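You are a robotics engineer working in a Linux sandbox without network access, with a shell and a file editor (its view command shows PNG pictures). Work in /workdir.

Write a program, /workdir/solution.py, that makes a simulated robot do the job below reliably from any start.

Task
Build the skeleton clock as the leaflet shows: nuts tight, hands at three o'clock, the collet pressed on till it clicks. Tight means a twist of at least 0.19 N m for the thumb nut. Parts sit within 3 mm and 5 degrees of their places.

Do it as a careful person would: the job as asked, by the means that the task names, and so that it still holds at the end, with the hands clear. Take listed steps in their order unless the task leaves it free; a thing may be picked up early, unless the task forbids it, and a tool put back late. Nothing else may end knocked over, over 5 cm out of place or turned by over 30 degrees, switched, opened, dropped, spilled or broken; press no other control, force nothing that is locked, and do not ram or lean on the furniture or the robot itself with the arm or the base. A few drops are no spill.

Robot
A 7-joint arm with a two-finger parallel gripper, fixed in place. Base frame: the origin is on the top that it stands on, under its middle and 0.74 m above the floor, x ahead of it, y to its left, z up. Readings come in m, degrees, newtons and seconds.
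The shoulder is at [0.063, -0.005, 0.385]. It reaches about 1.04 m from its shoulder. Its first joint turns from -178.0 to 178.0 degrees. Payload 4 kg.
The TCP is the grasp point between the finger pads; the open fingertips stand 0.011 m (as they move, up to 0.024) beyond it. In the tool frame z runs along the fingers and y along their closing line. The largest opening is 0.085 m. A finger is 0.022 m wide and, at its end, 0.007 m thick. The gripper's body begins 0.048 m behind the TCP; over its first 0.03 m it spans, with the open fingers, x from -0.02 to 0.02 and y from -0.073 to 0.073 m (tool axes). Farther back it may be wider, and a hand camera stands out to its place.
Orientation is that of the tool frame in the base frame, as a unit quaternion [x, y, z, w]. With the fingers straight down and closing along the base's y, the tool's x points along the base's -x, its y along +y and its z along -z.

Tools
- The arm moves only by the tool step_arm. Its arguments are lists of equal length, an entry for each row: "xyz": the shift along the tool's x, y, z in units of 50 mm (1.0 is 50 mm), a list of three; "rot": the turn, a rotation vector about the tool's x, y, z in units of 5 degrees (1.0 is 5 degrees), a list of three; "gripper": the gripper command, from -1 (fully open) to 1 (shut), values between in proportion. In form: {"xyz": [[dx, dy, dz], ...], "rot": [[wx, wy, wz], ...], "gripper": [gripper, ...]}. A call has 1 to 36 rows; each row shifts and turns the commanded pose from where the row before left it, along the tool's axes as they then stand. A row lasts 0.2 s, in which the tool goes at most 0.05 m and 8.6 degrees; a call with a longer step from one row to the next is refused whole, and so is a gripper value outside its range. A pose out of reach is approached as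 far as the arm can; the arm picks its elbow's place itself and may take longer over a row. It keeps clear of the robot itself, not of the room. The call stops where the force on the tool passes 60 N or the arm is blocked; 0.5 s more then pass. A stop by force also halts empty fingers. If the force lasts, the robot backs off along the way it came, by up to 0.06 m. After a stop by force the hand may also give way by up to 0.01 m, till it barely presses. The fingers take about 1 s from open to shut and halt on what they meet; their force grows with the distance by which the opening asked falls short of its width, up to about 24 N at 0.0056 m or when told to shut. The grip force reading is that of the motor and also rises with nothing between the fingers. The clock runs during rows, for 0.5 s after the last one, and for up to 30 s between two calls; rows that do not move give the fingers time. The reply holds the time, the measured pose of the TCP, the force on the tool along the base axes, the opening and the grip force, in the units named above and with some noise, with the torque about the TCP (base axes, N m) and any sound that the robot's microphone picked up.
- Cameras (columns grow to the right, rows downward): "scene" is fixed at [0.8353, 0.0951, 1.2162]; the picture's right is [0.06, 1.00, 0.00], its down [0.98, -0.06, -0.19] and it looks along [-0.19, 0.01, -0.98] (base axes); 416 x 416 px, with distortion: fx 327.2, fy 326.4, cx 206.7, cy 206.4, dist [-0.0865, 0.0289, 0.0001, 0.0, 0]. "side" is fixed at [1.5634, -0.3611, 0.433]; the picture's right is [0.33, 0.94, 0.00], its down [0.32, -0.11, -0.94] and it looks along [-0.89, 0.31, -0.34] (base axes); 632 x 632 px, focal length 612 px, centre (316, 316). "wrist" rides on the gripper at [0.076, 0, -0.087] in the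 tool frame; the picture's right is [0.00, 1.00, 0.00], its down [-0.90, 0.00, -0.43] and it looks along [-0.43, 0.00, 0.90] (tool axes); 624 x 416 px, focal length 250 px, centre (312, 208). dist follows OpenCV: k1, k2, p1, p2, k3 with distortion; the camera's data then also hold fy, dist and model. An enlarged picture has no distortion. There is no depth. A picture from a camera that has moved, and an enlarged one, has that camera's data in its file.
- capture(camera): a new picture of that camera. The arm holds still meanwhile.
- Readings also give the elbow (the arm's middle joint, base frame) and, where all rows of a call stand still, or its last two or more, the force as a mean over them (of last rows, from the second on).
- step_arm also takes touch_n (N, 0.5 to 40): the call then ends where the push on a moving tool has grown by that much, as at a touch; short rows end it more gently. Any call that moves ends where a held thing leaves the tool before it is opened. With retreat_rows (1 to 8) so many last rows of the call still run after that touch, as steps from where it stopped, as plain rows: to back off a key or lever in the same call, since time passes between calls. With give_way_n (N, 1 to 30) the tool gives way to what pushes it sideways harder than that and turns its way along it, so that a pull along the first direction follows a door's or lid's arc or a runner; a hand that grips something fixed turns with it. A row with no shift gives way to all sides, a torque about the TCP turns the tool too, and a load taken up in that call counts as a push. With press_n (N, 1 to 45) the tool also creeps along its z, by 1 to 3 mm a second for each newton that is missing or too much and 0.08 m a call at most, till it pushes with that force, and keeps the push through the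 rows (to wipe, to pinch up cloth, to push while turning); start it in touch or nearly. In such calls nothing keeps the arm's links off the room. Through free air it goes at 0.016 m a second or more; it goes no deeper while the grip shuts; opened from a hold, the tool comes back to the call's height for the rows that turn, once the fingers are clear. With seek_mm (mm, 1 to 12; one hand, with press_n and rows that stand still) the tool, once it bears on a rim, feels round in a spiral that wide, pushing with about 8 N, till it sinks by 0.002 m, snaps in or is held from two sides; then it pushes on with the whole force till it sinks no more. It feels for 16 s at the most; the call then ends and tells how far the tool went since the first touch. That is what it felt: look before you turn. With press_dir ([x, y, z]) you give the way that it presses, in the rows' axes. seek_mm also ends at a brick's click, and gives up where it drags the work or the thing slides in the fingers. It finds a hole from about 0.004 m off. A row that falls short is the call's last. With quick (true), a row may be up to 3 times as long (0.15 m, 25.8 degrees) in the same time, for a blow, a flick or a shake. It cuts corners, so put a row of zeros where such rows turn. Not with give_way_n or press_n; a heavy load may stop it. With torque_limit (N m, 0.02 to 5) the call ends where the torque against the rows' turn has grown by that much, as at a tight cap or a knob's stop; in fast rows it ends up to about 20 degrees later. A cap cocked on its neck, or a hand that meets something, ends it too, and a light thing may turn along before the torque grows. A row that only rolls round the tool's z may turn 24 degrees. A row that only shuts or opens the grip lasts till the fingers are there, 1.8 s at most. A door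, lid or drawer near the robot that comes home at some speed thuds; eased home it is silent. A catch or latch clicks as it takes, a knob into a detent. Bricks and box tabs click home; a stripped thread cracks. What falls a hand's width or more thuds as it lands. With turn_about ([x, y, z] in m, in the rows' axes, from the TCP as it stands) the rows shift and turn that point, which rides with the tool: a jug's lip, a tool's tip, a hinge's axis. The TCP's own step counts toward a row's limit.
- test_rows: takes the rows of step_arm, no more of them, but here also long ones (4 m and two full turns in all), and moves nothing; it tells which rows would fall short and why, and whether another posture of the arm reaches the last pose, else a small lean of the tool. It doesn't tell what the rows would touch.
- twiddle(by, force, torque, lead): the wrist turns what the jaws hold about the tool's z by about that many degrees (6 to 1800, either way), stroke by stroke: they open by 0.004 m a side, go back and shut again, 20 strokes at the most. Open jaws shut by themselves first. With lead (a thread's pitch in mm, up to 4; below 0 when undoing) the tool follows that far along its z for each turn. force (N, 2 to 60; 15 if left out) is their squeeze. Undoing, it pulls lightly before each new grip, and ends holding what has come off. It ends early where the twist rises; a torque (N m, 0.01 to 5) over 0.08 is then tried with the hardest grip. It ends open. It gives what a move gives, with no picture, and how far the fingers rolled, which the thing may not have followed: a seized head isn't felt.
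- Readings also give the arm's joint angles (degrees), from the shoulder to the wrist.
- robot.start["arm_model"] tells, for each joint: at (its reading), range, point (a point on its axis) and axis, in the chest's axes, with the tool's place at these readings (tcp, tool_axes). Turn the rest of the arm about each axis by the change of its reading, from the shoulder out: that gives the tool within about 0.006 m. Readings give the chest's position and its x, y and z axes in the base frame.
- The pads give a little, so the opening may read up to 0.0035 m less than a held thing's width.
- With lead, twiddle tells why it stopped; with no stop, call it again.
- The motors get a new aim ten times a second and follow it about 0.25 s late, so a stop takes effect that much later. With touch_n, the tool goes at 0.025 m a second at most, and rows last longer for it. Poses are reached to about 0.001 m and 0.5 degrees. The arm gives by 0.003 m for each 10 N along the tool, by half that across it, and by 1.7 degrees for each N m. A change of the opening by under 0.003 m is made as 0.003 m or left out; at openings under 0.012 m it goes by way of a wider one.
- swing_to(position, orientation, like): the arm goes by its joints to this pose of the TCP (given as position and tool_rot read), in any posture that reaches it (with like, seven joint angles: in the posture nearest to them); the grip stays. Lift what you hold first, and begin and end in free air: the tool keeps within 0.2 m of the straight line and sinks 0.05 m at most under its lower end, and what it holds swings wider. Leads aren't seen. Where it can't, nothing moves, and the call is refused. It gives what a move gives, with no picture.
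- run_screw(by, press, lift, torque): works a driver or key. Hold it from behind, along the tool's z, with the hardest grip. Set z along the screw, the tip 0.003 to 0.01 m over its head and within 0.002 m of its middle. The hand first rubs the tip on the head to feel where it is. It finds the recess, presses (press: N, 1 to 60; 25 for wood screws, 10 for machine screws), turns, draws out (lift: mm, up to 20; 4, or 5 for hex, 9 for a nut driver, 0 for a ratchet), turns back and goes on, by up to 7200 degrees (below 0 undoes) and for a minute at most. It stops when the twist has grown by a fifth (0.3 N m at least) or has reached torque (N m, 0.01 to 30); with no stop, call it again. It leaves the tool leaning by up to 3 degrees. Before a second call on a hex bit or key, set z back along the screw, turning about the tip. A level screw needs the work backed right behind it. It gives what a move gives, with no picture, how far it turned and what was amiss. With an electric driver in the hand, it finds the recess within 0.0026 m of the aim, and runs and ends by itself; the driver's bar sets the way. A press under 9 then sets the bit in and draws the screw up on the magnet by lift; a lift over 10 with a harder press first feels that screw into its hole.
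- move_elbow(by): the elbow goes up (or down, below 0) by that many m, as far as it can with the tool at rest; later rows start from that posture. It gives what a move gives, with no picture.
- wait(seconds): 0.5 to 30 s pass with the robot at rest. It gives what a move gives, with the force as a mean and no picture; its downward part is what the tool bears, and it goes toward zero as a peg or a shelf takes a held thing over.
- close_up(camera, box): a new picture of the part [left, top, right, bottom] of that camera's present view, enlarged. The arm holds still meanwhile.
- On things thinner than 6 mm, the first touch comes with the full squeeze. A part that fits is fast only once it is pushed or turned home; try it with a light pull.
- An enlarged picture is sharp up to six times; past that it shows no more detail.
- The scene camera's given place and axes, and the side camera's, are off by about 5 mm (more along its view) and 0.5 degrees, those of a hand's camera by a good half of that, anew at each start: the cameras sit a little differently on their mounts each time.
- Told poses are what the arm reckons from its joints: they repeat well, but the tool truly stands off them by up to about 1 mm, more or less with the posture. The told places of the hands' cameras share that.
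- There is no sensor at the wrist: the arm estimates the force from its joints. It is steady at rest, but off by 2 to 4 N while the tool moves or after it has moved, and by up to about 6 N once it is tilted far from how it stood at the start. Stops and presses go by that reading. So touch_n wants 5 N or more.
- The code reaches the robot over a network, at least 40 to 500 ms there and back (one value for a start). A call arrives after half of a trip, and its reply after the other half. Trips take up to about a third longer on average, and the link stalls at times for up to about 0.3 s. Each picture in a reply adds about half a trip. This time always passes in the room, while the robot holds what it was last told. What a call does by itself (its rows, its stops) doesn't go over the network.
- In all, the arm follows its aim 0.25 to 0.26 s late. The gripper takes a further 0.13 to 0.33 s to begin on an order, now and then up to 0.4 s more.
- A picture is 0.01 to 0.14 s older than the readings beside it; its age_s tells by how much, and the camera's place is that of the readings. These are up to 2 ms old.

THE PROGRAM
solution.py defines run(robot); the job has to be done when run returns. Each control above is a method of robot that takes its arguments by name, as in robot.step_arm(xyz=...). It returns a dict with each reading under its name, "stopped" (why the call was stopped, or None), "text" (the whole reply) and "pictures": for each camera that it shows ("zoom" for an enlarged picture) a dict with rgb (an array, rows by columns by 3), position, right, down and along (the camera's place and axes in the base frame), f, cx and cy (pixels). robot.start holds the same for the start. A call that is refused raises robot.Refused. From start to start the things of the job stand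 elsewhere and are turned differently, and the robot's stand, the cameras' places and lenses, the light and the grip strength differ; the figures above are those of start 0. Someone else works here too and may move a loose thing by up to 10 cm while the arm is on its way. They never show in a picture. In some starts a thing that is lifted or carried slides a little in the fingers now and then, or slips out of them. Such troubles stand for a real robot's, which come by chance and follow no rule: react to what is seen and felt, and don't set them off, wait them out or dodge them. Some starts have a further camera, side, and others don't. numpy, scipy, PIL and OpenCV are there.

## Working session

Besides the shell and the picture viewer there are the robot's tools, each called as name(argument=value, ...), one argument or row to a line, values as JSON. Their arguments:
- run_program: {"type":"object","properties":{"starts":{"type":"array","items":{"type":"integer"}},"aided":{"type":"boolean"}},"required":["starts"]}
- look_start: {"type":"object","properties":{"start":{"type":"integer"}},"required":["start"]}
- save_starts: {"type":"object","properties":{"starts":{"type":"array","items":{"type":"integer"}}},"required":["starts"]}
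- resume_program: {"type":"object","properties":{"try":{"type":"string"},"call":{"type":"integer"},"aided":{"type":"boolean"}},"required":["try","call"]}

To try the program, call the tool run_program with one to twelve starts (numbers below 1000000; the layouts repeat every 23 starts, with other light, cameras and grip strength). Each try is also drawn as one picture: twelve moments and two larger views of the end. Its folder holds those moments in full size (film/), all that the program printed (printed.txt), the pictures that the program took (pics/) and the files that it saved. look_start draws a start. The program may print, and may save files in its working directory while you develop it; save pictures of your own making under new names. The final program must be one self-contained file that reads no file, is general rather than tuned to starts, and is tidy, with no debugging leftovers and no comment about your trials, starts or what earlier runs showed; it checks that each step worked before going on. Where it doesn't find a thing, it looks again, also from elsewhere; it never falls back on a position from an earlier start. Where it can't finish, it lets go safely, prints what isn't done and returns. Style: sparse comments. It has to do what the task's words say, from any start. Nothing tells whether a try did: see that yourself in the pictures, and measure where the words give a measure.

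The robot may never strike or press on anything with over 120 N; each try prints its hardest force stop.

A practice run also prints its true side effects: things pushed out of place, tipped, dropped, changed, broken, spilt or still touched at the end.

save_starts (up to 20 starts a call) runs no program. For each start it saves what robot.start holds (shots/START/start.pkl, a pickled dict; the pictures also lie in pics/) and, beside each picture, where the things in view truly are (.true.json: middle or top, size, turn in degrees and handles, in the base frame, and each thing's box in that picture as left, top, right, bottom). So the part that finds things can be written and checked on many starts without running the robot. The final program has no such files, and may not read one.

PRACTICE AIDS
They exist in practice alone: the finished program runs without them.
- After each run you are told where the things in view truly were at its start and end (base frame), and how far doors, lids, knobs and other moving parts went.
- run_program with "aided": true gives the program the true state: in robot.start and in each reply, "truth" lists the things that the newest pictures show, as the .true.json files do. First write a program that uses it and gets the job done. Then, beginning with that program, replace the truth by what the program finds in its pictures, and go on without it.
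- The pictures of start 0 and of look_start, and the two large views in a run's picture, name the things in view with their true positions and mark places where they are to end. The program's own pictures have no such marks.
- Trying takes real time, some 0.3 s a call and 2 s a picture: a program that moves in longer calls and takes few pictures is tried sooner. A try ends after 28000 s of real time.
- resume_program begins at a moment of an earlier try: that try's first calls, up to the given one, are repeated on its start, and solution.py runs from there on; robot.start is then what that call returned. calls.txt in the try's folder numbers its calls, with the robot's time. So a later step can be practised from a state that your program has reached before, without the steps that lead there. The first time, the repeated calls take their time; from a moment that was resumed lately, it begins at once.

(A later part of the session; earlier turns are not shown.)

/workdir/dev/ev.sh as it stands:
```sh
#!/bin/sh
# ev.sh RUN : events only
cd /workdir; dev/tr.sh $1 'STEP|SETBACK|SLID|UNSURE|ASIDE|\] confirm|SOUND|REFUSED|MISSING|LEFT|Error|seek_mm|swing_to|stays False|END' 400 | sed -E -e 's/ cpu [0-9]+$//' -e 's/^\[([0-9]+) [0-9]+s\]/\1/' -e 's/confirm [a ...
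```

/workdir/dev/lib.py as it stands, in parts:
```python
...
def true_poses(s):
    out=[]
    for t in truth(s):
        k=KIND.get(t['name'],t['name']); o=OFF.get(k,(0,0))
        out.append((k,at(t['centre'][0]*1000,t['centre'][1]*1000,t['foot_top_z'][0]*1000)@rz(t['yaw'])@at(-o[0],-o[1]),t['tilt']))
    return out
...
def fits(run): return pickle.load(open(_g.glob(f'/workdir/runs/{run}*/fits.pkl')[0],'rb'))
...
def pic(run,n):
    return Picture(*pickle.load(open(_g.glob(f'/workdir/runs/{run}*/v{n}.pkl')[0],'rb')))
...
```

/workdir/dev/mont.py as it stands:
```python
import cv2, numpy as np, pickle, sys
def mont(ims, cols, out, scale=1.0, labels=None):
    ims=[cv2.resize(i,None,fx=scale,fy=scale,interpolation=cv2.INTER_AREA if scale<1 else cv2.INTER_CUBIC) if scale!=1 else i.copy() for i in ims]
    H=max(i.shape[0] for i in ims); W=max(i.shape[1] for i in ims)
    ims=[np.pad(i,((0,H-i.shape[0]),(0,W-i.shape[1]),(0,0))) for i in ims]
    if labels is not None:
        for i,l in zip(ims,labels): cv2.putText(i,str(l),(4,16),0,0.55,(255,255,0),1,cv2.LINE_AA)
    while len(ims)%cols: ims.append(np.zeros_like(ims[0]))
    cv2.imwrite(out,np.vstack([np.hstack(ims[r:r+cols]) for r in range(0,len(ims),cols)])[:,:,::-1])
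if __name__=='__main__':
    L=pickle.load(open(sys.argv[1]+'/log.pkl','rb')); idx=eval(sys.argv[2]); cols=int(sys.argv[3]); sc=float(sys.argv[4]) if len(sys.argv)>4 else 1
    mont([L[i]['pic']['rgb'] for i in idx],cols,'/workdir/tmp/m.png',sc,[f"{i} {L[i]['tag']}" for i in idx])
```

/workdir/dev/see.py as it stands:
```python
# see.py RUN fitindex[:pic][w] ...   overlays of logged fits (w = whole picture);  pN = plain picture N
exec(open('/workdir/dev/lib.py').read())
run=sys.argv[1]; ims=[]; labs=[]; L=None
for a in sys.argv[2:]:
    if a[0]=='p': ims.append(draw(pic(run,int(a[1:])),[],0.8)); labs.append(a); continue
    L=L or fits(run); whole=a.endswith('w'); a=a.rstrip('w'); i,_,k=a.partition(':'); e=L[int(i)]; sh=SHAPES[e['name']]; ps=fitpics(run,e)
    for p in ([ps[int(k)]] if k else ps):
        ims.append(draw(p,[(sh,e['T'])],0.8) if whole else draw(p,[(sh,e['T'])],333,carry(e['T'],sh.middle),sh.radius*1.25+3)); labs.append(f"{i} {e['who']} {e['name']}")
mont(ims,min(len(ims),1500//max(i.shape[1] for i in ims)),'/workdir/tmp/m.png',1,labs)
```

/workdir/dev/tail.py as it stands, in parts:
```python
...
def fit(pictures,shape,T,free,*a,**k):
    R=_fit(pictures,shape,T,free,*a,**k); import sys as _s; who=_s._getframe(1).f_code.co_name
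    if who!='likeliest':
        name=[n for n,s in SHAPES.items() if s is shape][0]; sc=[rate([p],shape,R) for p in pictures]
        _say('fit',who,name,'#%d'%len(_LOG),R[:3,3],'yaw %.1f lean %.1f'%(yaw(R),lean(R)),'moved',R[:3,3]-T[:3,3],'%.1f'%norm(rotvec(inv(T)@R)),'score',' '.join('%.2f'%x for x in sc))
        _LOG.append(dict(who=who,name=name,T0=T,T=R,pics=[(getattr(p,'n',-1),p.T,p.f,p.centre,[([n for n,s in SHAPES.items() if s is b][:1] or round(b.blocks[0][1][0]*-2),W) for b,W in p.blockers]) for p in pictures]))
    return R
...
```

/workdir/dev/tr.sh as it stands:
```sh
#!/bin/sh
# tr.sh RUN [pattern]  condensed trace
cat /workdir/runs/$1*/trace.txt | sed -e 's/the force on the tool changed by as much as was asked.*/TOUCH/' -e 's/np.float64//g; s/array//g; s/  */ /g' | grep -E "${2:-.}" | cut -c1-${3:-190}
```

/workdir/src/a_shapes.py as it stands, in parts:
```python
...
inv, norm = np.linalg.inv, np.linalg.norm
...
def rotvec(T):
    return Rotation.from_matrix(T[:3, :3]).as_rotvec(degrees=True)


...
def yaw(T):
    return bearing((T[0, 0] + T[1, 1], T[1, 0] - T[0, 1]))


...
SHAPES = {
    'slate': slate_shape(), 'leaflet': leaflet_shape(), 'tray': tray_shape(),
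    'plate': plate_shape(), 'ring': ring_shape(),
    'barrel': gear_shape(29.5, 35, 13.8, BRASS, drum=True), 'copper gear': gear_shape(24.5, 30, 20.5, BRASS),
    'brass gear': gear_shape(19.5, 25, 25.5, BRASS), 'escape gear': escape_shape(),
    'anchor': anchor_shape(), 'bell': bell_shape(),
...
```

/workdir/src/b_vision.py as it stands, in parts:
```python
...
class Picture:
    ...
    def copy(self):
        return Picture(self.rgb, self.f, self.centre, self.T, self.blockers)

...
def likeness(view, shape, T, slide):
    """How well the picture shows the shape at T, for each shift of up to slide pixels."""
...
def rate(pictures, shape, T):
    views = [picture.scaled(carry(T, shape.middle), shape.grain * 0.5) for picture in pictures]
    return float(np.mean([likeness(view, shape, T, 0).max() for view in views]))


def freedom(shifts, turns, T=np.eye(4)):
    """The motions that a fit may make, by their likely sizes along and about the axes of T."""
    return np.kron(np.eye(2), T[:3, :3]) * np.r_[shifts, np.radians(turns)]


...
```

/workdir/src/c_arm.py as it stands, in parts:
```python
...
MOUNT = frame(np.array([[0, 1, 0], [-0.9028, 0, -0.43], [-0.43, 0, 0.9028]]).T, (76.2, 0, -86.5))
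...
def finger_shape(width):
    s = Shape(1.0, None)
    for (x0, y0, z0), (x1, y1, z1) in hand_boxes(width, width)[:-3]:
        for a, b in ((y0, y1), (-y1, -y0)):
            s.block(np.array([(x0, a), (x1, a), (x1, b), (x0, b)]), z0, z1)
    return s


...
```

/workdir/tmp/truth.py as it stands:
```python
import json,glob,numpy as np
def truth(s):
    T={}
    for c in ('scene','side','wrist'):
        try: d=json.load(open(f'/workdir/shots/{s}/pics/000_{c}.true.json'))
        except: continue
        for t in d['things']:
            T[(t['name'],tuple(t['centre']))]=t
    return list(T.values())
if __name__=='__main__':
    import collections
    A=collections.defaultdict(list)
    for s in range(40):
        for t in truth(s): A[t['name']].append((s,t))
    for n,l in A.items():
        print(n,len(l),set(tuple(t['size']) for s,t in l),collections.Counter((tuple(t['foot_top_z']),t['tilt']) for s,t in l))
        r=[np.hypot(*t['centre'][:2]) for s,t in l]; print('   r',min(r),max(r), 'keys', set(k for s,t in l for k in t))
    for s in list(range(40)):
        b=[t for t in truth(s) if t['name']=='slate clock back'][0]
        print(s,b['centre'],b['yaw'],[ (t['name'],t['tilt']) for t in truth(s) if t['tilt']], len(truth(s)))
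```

```bash
cd /workdir; for s in 23 24 25 29 33 36 38 41; do echo "== $s $(head -1 runs/025_start$s/clock.txt) .. $(tail -1 runs/025_start$s/clock.txt)"; dev/ev.sh 025_start$s; done
```

```text
== 23 08:52:48 0 0 22478 .. 09:17:37 407 824 44191
pil pil pil pil bar cop bra esc anc 205 plate;215 gauged plate [0.1 0.2 0.4] [-8.7 -0.2 -0.1] 1.03 SLID ;221 plate;231 gauged plate [-0.1 0.1 0. ] [-8.4 -0.1 -0.2] 1.03 SLID  ok;239 bell;243 ASIDE;bel rin hou min 362 collet;371 swing_to 0 {'position': [0.5999268958729131, 0.008885218795301438, 0.38], 'l;375 !arm did not get there;375 collet;383 !arm did not get there;383 collet;391 !arm did not get there;391 collet;399 !arm did not get there;399 collet;407 !arm did not get there;407 collet;415 !arm did not get there;416 END cpu 176 mem 375;
== 24 08:53:30 0 0 22506 .. 09:05:00 161 295 73701
0 pillar;11 MISSING ['escape gear'] ok;pil pil 79 pillar;89 gauged pillar [ 4.2 0.1 13.3] [ 0.5 0.1 -0.4] 0.96 SLID  ok;bar cop bra 161 escape gear;171 MISSING ['escape gear'];181 MISSING ['escape gear']; else: Job.ATTEMPTS=_OPT.get('attempts',14);S[:]=STEPS[:_OPT.get('until')]; _run; left = list(dropwhile(job.carry_out,S));TypeError: unsupported operand type(s) for *: 'NoneType' and 'int';182 END cpu 136 mem 358;
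== 25 08:52:47 0 0 22432 .. 09:10:22 226 495 43335
pil pil pil pil bar cop bra esc 185 anchor;194 SOUND thud;194 !anchor slipped out;anc 216 plate;218 !no way to take the plate;218 plate;220 !no way to take the plate;220 plate;222 !no way to take the plate;222 plate;224 !no way to take the plate;224 plate;226 !no way to take the plate;226 plate;228 !no way to take the plate;229 END cpu 164 mem 380;
== 29 08:52:48 0 0 22492 .. 09:17:18 368 744 62626
pil pil pil pil bar cop bra esc anc pla bel rin hou 282 minute hand;301 confirm minute hand NOT [-0.1 -0.4 3.4] yaw 0.2 lean 0.0;301 minute hand;338 confirm minute hand NOT [-0.3 -0.7 3. ] yaw 1.5 lean 0.1;min 368 collet;393 SOUND snap ok;396 END cpu 203 mem 375;
== 33 08:53:29 0 0 22466 .. 09:16:34 348 806 46283
pil pil pil pil bar cop bra esc 176 anchor;191 gauged anchor [-0.2 -0. 0.1] [ 0.6 0.3 -0. ] 0.42 UNSURE;anc pla bel rin 283 hour hand;288 ASIDE;301 hour hand;306 swing_to 0 {'position': [0.5988605142091097, -0.035062033972572515, 0.38], ' ok;min 348 collet;376 SOUND snap ok;379 END cpu 186 mem 398;
== 36 08:52:48 0 0 22483 .. 09:04:19 144 284 51505
0 pillar;11 MISSING ['pillar'] ok;pil pil 79 pillar;83 ASIDE;pil 127 barrel;144 SOUND thud;144 !barrel slipped out;144 barrel; else: Job.ATTEMPTS=_OPT.get('attempts',14);S[:]=STEPS[:_OPT.get('until')]; _run; left = list(dropwhile(job.carry_out,S));TypeError: unsupported operand type(s) for *: 'NoneType' and 'int';149 END cpu 112 mem 370;
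== 38 08:53:32 0 0 22460 .. 09:22:13 312 832 56738
0 pillar;39 confirm pillar NOT [ 1.1 -0.8 -3.7] yaw -15.2 lean 0.2;39 pillar;pil pil pil bar 130 copper gear;143 gauged copper gear [0.8 0.1 2.1] [ 0.3 -0. -0.3] 0.70 SLID ;149 SEEK ok;153 brass gear;174 confirm brass gear NOT [ 0.4 0.9 -3.1] yaw -15.0 lean 0.1;174 brass gear;188 escape gear;205 gauged escape gear [ 1.8 0.6 -4.2] [0.3 1.6 0.1] 0.29 SLID ;211 SEEK;213 SEEK;215 SEEK;216 !escape gear did not go down;216 escape gear held;236 SEEK;238 SEEK;240 SEEK;241 !escape gear did not go down;241 escape gear held;255 gauged escape gear [-2.3 0.4 4.4] [ 0.2 0.5 -0.2] 0.50 SLID ;260 escape gear;276 gauged escape gear [ 0.5 0.8 -3.4] [ 0.5 -8.6 0.2] 0.29 SLID ;281 SEEK;283 SEEK;285 SEEK;286 !escape gear did not go down;286 escape gear held;307 SEEK;309 SEEK;311 SEEK;312 !escape gear did not go down;312 escape gear held;327 gauged escape gear [-1.6 0.3 7.5] [ 0.1 10.9 0.6] 0.46 SLID ;334 END cpu 138 mem 362;
== 41 08:53:31 0 0 22470 .. 09:10:09 253 493 44815
pil 44 pillar;48 !that is the collet;pil pil pil bar cop bra 162 escape gear;164 ASIDE;esc anc pla 247 bell;253 !views of the bell disagree;253 bell; else: Job.ATTEMPTS=_OPT.get('attempts',14);S[:]=STEPS[:_OPT.get('until')]; _run; left = list(dropwhile(job.carry_out,S));TypeError: unsupported operand type(s) for *: 'NoneType' and 'int';256 END cpu 136 mem 368;
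```

```bash
cd /workdir && dev/tr.sh 025_start38 'seating|gauged|\] confirm|release|fit calibrate' 130 | cut -d' ' -f1,3- | tail -n +7 | head -44; dev/tr.sh 025_start38 'fit (gauge|triangulate) escape' 150 | cut -d' ' -f1,4- | head -24
```

```text
[51 fit calibrate slate #37 [609.1 10.3 -1.7] yaw 44.7 lean 0.0 moved [ 0.6 -0.4 -1.5] 0.5 score 1.00 1.00 0.95 1.06 1.03 1.
[51 seating [2.6 0.1 4.1] [ 1. -0.3 2.9] drift [17.5 0.9]
[64 gauged pillar [-0.2 0.5 0.2] [ 0.6 0.2 -0. ] 0.86 
[66 gauged pillar [-0.2 0.2 0.3] [-0.3 -0.3 -0. ] 0.91 
[70 release at [58.2 89.7 14.1]
[73 confirm pillar OK [ 0.3 -0.4 -1.6] yaw -45.1 lean 0.1
[83 gauged pillar [-0.2 0.6 0.3] [ 0.3 -0.1 0. ] 0.91 
[85 gauged pillar [-0. 0.1 0.1] [-0.1 0.2 0. ] 0.90 
[89 release at [-58.3 -79.9 15.2]
[92 confirm pillar OK [ 0.2 -0.3 -2.3] yaw -29.9 lean 0.1
[103 gauged pillar [-0.1 0.6 0.8] [ 0.4 -0.1 -0. ] 0.89 
[105 gauged pillar [0.1 0.1 0.2] [-0.1 -0.1 0. ] 0.90 
[107 release at [ 58. -80.1 14.2]
[110 confirm pillar OK [ 0.4 -0.2 -2.2] yaw -14.8 lean 0.0
[121 gauged barrel [-0.3 -0. 0.6] [-0.9 -1.7 0.1] 0.79 
[123 gauged barrel [-0.9 0.7 -0.1] [ 1. 2. -0.8] 0.76 
[127 release at [ -0.4 -43.6 15.8]
[130 confirm barrel OK [-0.3 -0. -2.2] yaw -15.2 lean 0.5
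[141 gauged copper gear [-0.3 0.6 -0.3] [ 0.1 -0. 0.2] 0.83 
[143 gauged copper gear [0.8 0.1 2.1] [ 0.3 -0. -0.3] 0.70 SLID 
[150 release at [ 1.1 -1.3 17.5]
[153 confirm copper gear OK [-0.3 0.4 -2.7] yaw -17.5 lean 0.3
[167 gauged brass gear [0.3 0.8 0.4] [ 0.2 0.8 -0.1] 0.67 
[169 gauged brass gear [-0.5 -0. 0.2] [-0.2 -0.1 -0.4] 0.70 
[171 release at [24. 31.7 14.3]
[174 confirm brass gear NOT [ 0.4 0.9 -3.1] yaw -15.0 lean 0.1
[186 fit calibrate slate #158 [609.9 9.8 -3.3] yaw 44.4 lean 0.1 moved [ 0.4 -0.3 -1.6] 0.3 score 1.12 1.04 1.02 1.12 1.09 1
[186 seating [2.6 0.1 4.1] [ 1. -0.3 2.9] drift [17.5 0.9]
[203 gauged escape gear [ 0.2 -0.4 0.5] [-0.4 -0.9 0.2] 0.31 
[205 gauged escape gear [ 1.8 0.6 -4.2] [0.3 1.6 0.1] 0.29 SLID 
[228 fit calibrate slate #183 [609.9 9.9 -3.5] yaw 44.4 lean 0.1 moved [-0.1 0.1 -0.2] 0.0 score 1.17 0.96 1.02 1.12 1.05 1.
[228 seating [2.6 0.1 4.1] [ 1. -0.3 2.9] drift [17.5 0.9]
[230 gauged escape gear [-0.2 -0.4 0.1] [-0.5 0.7 0.4] 0.25 
[232 gauged escape gear [0.1 0.6 0. ] [ 0.3 -0. 0.1] 0.27 
[253 fit calibrate slate #199 [610.1 9.9 -3.6] yaw 44.4 lean 0.1 moved [-0.1 0.1 -0.1] 0.0 score 1.16 0.96 1.01 1.12 1.05 1.
[253 seating [2.6 0.1 4.1] [ 1. -0.3 2.9] drift [17.5 0.9]
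[255 gauged escape gear [-2.3 0.4 4.4] [ 0.2 0.5 -0.2] 0.50 SLID 
[258 release at [221.6 242.2 -0.4]
[274 gauged escape gear [-0.8 -0.3 0.1] [-0.2 0.9 0.3] 0.34 
[276 gauged escape gear [ 0.5 0.8 -3.4] [ 0.5 -8.6 0.2] 0.29 SLID 
[298 fit calibrate slate #224 [610. 9.9 -3.7] yaw 44.4 lean 0.2 moved [-0.2 0.1 -0.1] 0.0 score 1.15 0.94 1.01 1.12 1.05 1.1
[298 seating [2.6 0.1 4.1] [ 1. -0.3 2.9] drift [17.5 0.9]
[300 gauged escape gear [ 0.7 -0.6 -0.3] [-0.6 -2.1 -0.1] 0.38 
[302 gauged escape gear [-0.2 0.6 0.1] [0.3 0.7 0.1] 0.27 
[192 triangulate escape gear #166 [634.1 147.9 -3.9] yaw 46.4 lean 1.3 moved [-0.1 -0.3 -1.6] 1.3 score 0.57 0.44
[192 triangulate escape gear #167 [633.9 148.4 -3.8] yaw 46.8 lean 0.0 moved [-0.2 0.6 0. ] 0.4 score 0.59 0.41
[203 gauge escape gear #168 [571.5 49.3 125.9] yaw 44.0 lean 0.8 moved [-0.4 0.1 -0.5] 1.0 score 0.31
[203 gauge escape gear #169 [573.8 49.8 128.6] yaw 44.2 lean 1.3 moved [-0.9 0. 0.2] 2.8 score 0.26
[203 gauge escape gear #170 [573.3 49.7 126. ] yaw 44.0 lean 2.0 moved [-1.3 -0. -0.5] 2.1 score 0.29
[203 gauge escape gear #171 [571.9 49.4 124.2] yaw 43.8 lean 0.5 moved [-0. 0.2 -2.2] 0.7 score 0.32
[205 gauge escape gear #172 [570.8 48.6 73.4] yaw 45.1 lean 1.1 moved [ 0.2 -0.4 -0.8] 1.7 score 0.23
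[205 gauge escape gear #173 [567.5 48.1 78.4] yaw 43.9 lean 6.9 moved [-0.4 -0.3 0.2] 2.7 score 0.26
[205 gauge escape gear #174 [572.5 49.1 75.8] yaw 44.5 lean 1.5 moved [-0.8 -0.5 -0.4] 2.3 score 0.28
[205 gauge escape gear #175 [573.4 49.3 78.4] yaw 43.9 lean 1.4 moved [ 0.1 -0.4 0.2] 2.4 score 0.29
[230 gauge escape gear #184 [571.5 49.7 126.2] yaw 43.8 lean 1.0 moved [ 0.2 0.1 -0.1] 0.9 score 0.25
[230 gauge escape gear #185 [572.3 49.9 126.7] yaw 43.7 lean 1.8 moved [-1.8 -0.3 0.3] 2.6 score 0.25
[230 gauge escape gear #186 [572.7 49.9 128.4] yaw 44.1 lean 1.3 moved [-1.4 -0.3 -0. ] 3.0 score 0.26
[230 gauge escape gear #187 [571.5 49.7 126. ] yaw 43.8 lean 1.2 moved [ 0.2 0.1 -0.3] 1.1 score 0.25
[232 gauge escape gear #188 [572.2 49.3 73.5] yaw 44.2 lean 0.3 moved [ 0.2 -0.4 -0. ] 0.3 score 0.27
[232 gauge escape gear #189 [568.8 48.6 75.6] yaw 44.1 lean 5.8 moved [-0.5 -0.3 0. ] 2.1 score 0.25
[232 gauge escape gear #190 [570.8 49.1 75.1] yaw 44.1 lean 2.6 moved [-1.2 -0.5 -0.4] 3.0 score 0.25
[232 gauge escape gear #191 [562.3 46.7 72.2] yaw 44.6 lean 12.8 moved [ 1. -0.5 -0.8] 2.9 score 0.24
[255 gauge escape gear #200 [598.8 337.3 35.4] yaw 62.7 lean 0.0 moved [ 0.2 -0.4 0.1] 0.2 score 0.36
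[255 gauge escape gear #201 [599.5 337.4 36.4] yaw 63.2 lean 0.2 moved [-1.4 -1.7 1. ] 3.8 score 0.36
[255 gauge escape gear #202 [598.9 337.2 35.3] yaw 63.2 lean 0.0 moved [ 0.3 -0.5 0. ] 0.3 score 0.36
[255 gauge escape gear #203 [597.1 336.3 30.9] yaw 63.2 lean 0.7 moved [-1.6 -1.3 -2.4] 0.6 score 0.50
[264 triangulate escape gear #207 [600.3 338.6 -3.6] yaw 63.1 lean 1.5 moved [ 1. 0.3 -0.2] 1.6 score 0.54 0.60
[264 triangulate escape gear #208 [599.7 338.4 -3.7] yaw 63.4 lean 0.0 moved [-0.6 -0.2 -0.1] 0.3 score 0.61 0.54
```

```bash
cd /workdir && for s in 23 24 25 29 33 36 38 41; do echo $s $(dev/tr.sh 025_start$s 'fit calibrate' 200 | sed -n 8p | cut -d' ' -f7-) $(dev/tr.sh 025_start$s 'seating' | head -1 | cut -d' ' -f3-) "| tri z:" $(dev/tr.sh 025_start$s 'fit triangulate (pillar|barrel|copper|brass)' | grep 'lean 0.0' | sed -E 's/.*#[0-9]+ \[ ?[-0-9.]+ +[-0-9.]+ +([-0-9.]+).*/\1/' | head -8); done; python3 dev/see.py 025_start38 7w
```

```text
23 seating [-2.8 1.3 0.2] [ 0.5 1.8 -1.1] drift [-8.2 -1.2] | tri z: 9.1 8.3 8.3 8.5 8.5 -0.6 8.8 8.9
24 seating [-0.7 0.7 2.8] [-1.2 -0.1 2.5] drift [12.8 -0.1] | tri z: 8.3 9. 9.2 0.1 9. 8.9 9.1
25 seating [-1.1 -1.5 -1.5] [-1. -2.4 -0.2] drift [10.1 -3.6] | tri z: 8.7 8.3 -0.3 -0.7 9.4 9.2 9.4
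29 seating [ 1.6 -2.6 -1.6] [-0.1 -0.6 1.2] drift [-11.2 3.4] | tri z: 8.7 8.8 9.7 -0.1 -0.1 9.2 9.6 9.9
33 seating [-2.9 1.1 -1. ] [-0.4 -0.2 0.6] drift [ 3.9 -4.9] | tri z: 9.5 8.9 8.9 9.5 9.6 9.6 9.6 9.8
36 seating [-0. -3.3 2.3] [-1.8 -1.1 -0.5] drift [ 2.8 -6.4] | tri z: 8.5 8.5 8.3 8.3 8.7 17.9 -0.7 9.1
38 seating [2.6 0.1 4.1] [ 1. -0.3 2.9] drift [17.5 0.9] | tri z: 5.9 6.5 5.7 6.4 5.3 5.2 4.9
41 seating [-0.7 1. 2.6] [ 2.1 2.3 -0. ] drift [2.9 1.7] | tri z: 9. -13.3 9.5 -0.3 9.5 10.3 10.2 10.6
```

View /workdir/tmp/m.png

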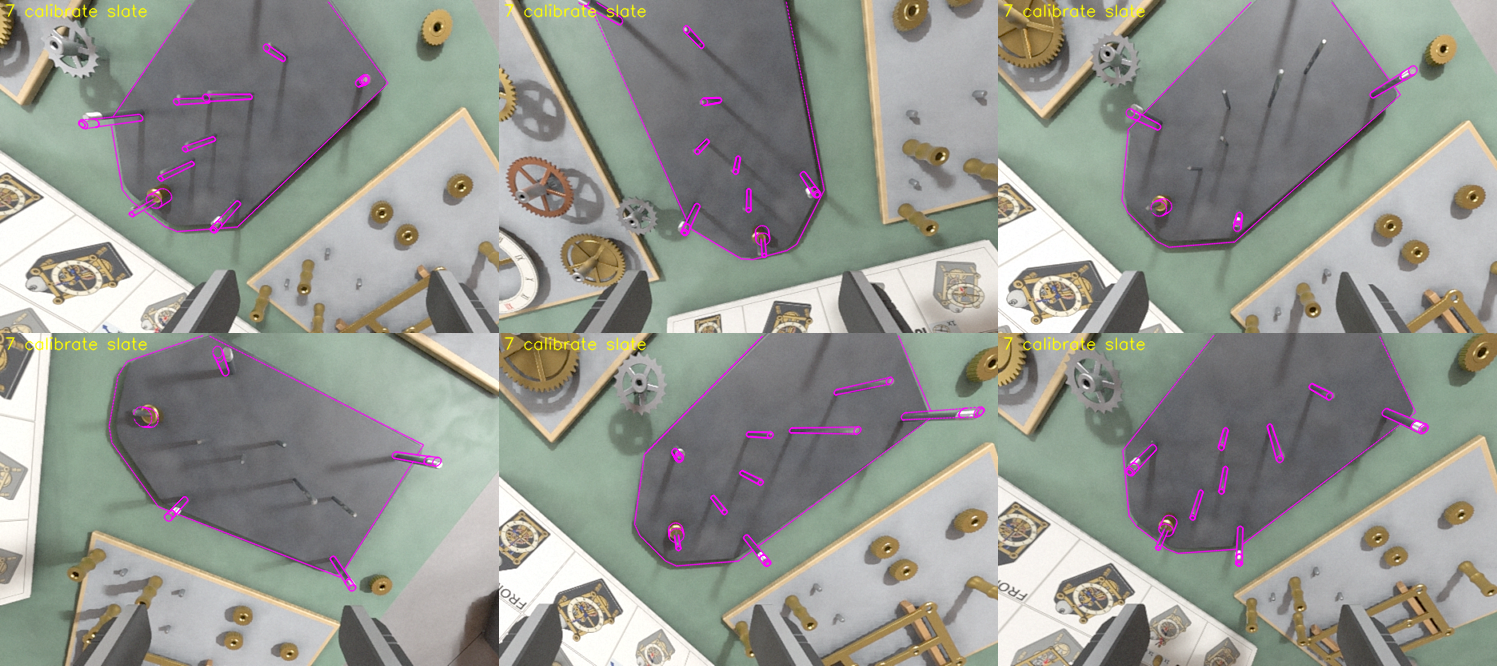

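```bash
cd /workdir && cat > dev/t13.py <<'E'
exec(open('/workdir/dev/lib.py').read())
def calset(run):
    L=[e for e in fits(run) if e['who'] in('calibrate','<genexpr>') and e['name']=='slate']; e=L[0]
    ps=[pic(run,n) for n,*_ in e['pics']]
    for p in ps: p.blockers=[(finger_shape(85),p.T@inv(MOUNT))]
    return ps,e['T0'],L
sh=SHAPES['slate']
E
cat > tmp/a.py <<'E'
exec(open('/workdir/dev/t13.py').read())
for s in sys.argv[1:]:
    ps,T0,L=calset('025_start'+s); b=ps[0].T.copy(); T=max((e['T'] for e in L[:7]),key=partial(rate,ps,sh)); tr=[T for k,T,t in true_poses(int(s)%23) if k=='slate'][0]
    print(s,'true',tr[:2,3],'start',T[:3,3])
    for k in range(4):
        T=fit(ps,sh,T,freedom((10,10,0.01),(0.03,0.03,5)),3.0,mount=freedom((3,)*3,(0.2,)*3)); S=inv(b)@ps[0].T
        print('   ',T[:3,3],'%.2f'%yaw(T),S[:3,3],rotvec(S),'%.3f'%rate(ps,sh,T),'%.3f'%np.mean([likeness(p,sh,T,0).max() for p in ps]))
E
python3 tmp/a.py 38 41 23 33
```

```text
38 true [612.87  10.13] start [607.55  14.97   0.  ]
    [607.55  10.81   0.01] 45.45 [2.69 0.09 3.94] [ 0.09 -0.03  0.28] 1.044 0.409
    [606.8   10.84   0.01] 45.24 [2.16 0.46 5.14] [ 0.17 -0.06  0.58] 1.048 0.401
    [605.94  10.98   0.01] 45.00 [1.56 0.95 6.3 ] [ 0.21 -0.09  0.81] 1.049 0.403
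    [605.66  10.94   0.02] 44.79 [1.4  1.2  6.85] [ 0.27 -0.13  0.97] 1.050 0.402
41 true [578.16 -94.45] start [580.64 -95.67   0.  ]
    [580.57 -95.54   0.01] -152.22 [-0.72  0.8   2.9 ] [ 0.2   0.23 -0.  ] 1.066 0.615
    [580.56 -95.55   0.01] -152.21 [-0.77  0.97  2.96] [ 0.24  0.24 -0.01] 1.065 0.615
    [580.56 -95.54   0.01] -152.21 [-0.76  1.    2.97] [ 0.25  0.24 -0.01] 1.065 0.615
    [580.56 -95.54   0.01] -152.21 [-0.76  1.01  2.97] [ 0.25  0.24 -0.01] 1.065 0.615
23 true [524.89 -45.43] start [527.16 -46.55  -0.  ]
    [527.09 -44.33   0.  ] -49.98 [-2.81  1.32  0.14] [ 0.05  0.18 -0.11] 1.042 0.636
    [527.09 -44.34   0.  ] -49.97 [-2.89  1.34  0.15] [ 0.05  0.19 -0.12] 1.042 0.636
    [527.1  -44.33   0.01] -49.97 [-2.9   1.33  0.14] [ 0.05  0.2  -0.12] 1.042 0.636
    [527.09 -44.34   0.01] -49.97 [-2.9   1.3   0.13] [ 0.05  0.19 -0.12] 1.042 0.636
33 true [ 569.53 -120.91] start [ 567.46 -122.37   -0.  ]
    [ 567.53 -119.91    0.01] 50.59 [-2.92  1.09 -0.91] [-0.04 -0.02  0.05] 1.059 0.674
    [ 567.53 -119.91    0.02] 50.59 [-2.97  1.13 -0.91] [-0.03 -0.01  0.06] 1.059 0.674
    [ 567.53 -119.91    0.03] 50.59 [-2.99  1.18 -0.89] [-0.02 -0.01  0.06] 1.058 0.673
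    [ 567.53 -119.92    0.04] 50.59 [-3.    1.23 -0.87] [-0.01 -0.    0.07] 1.058 0.673
```

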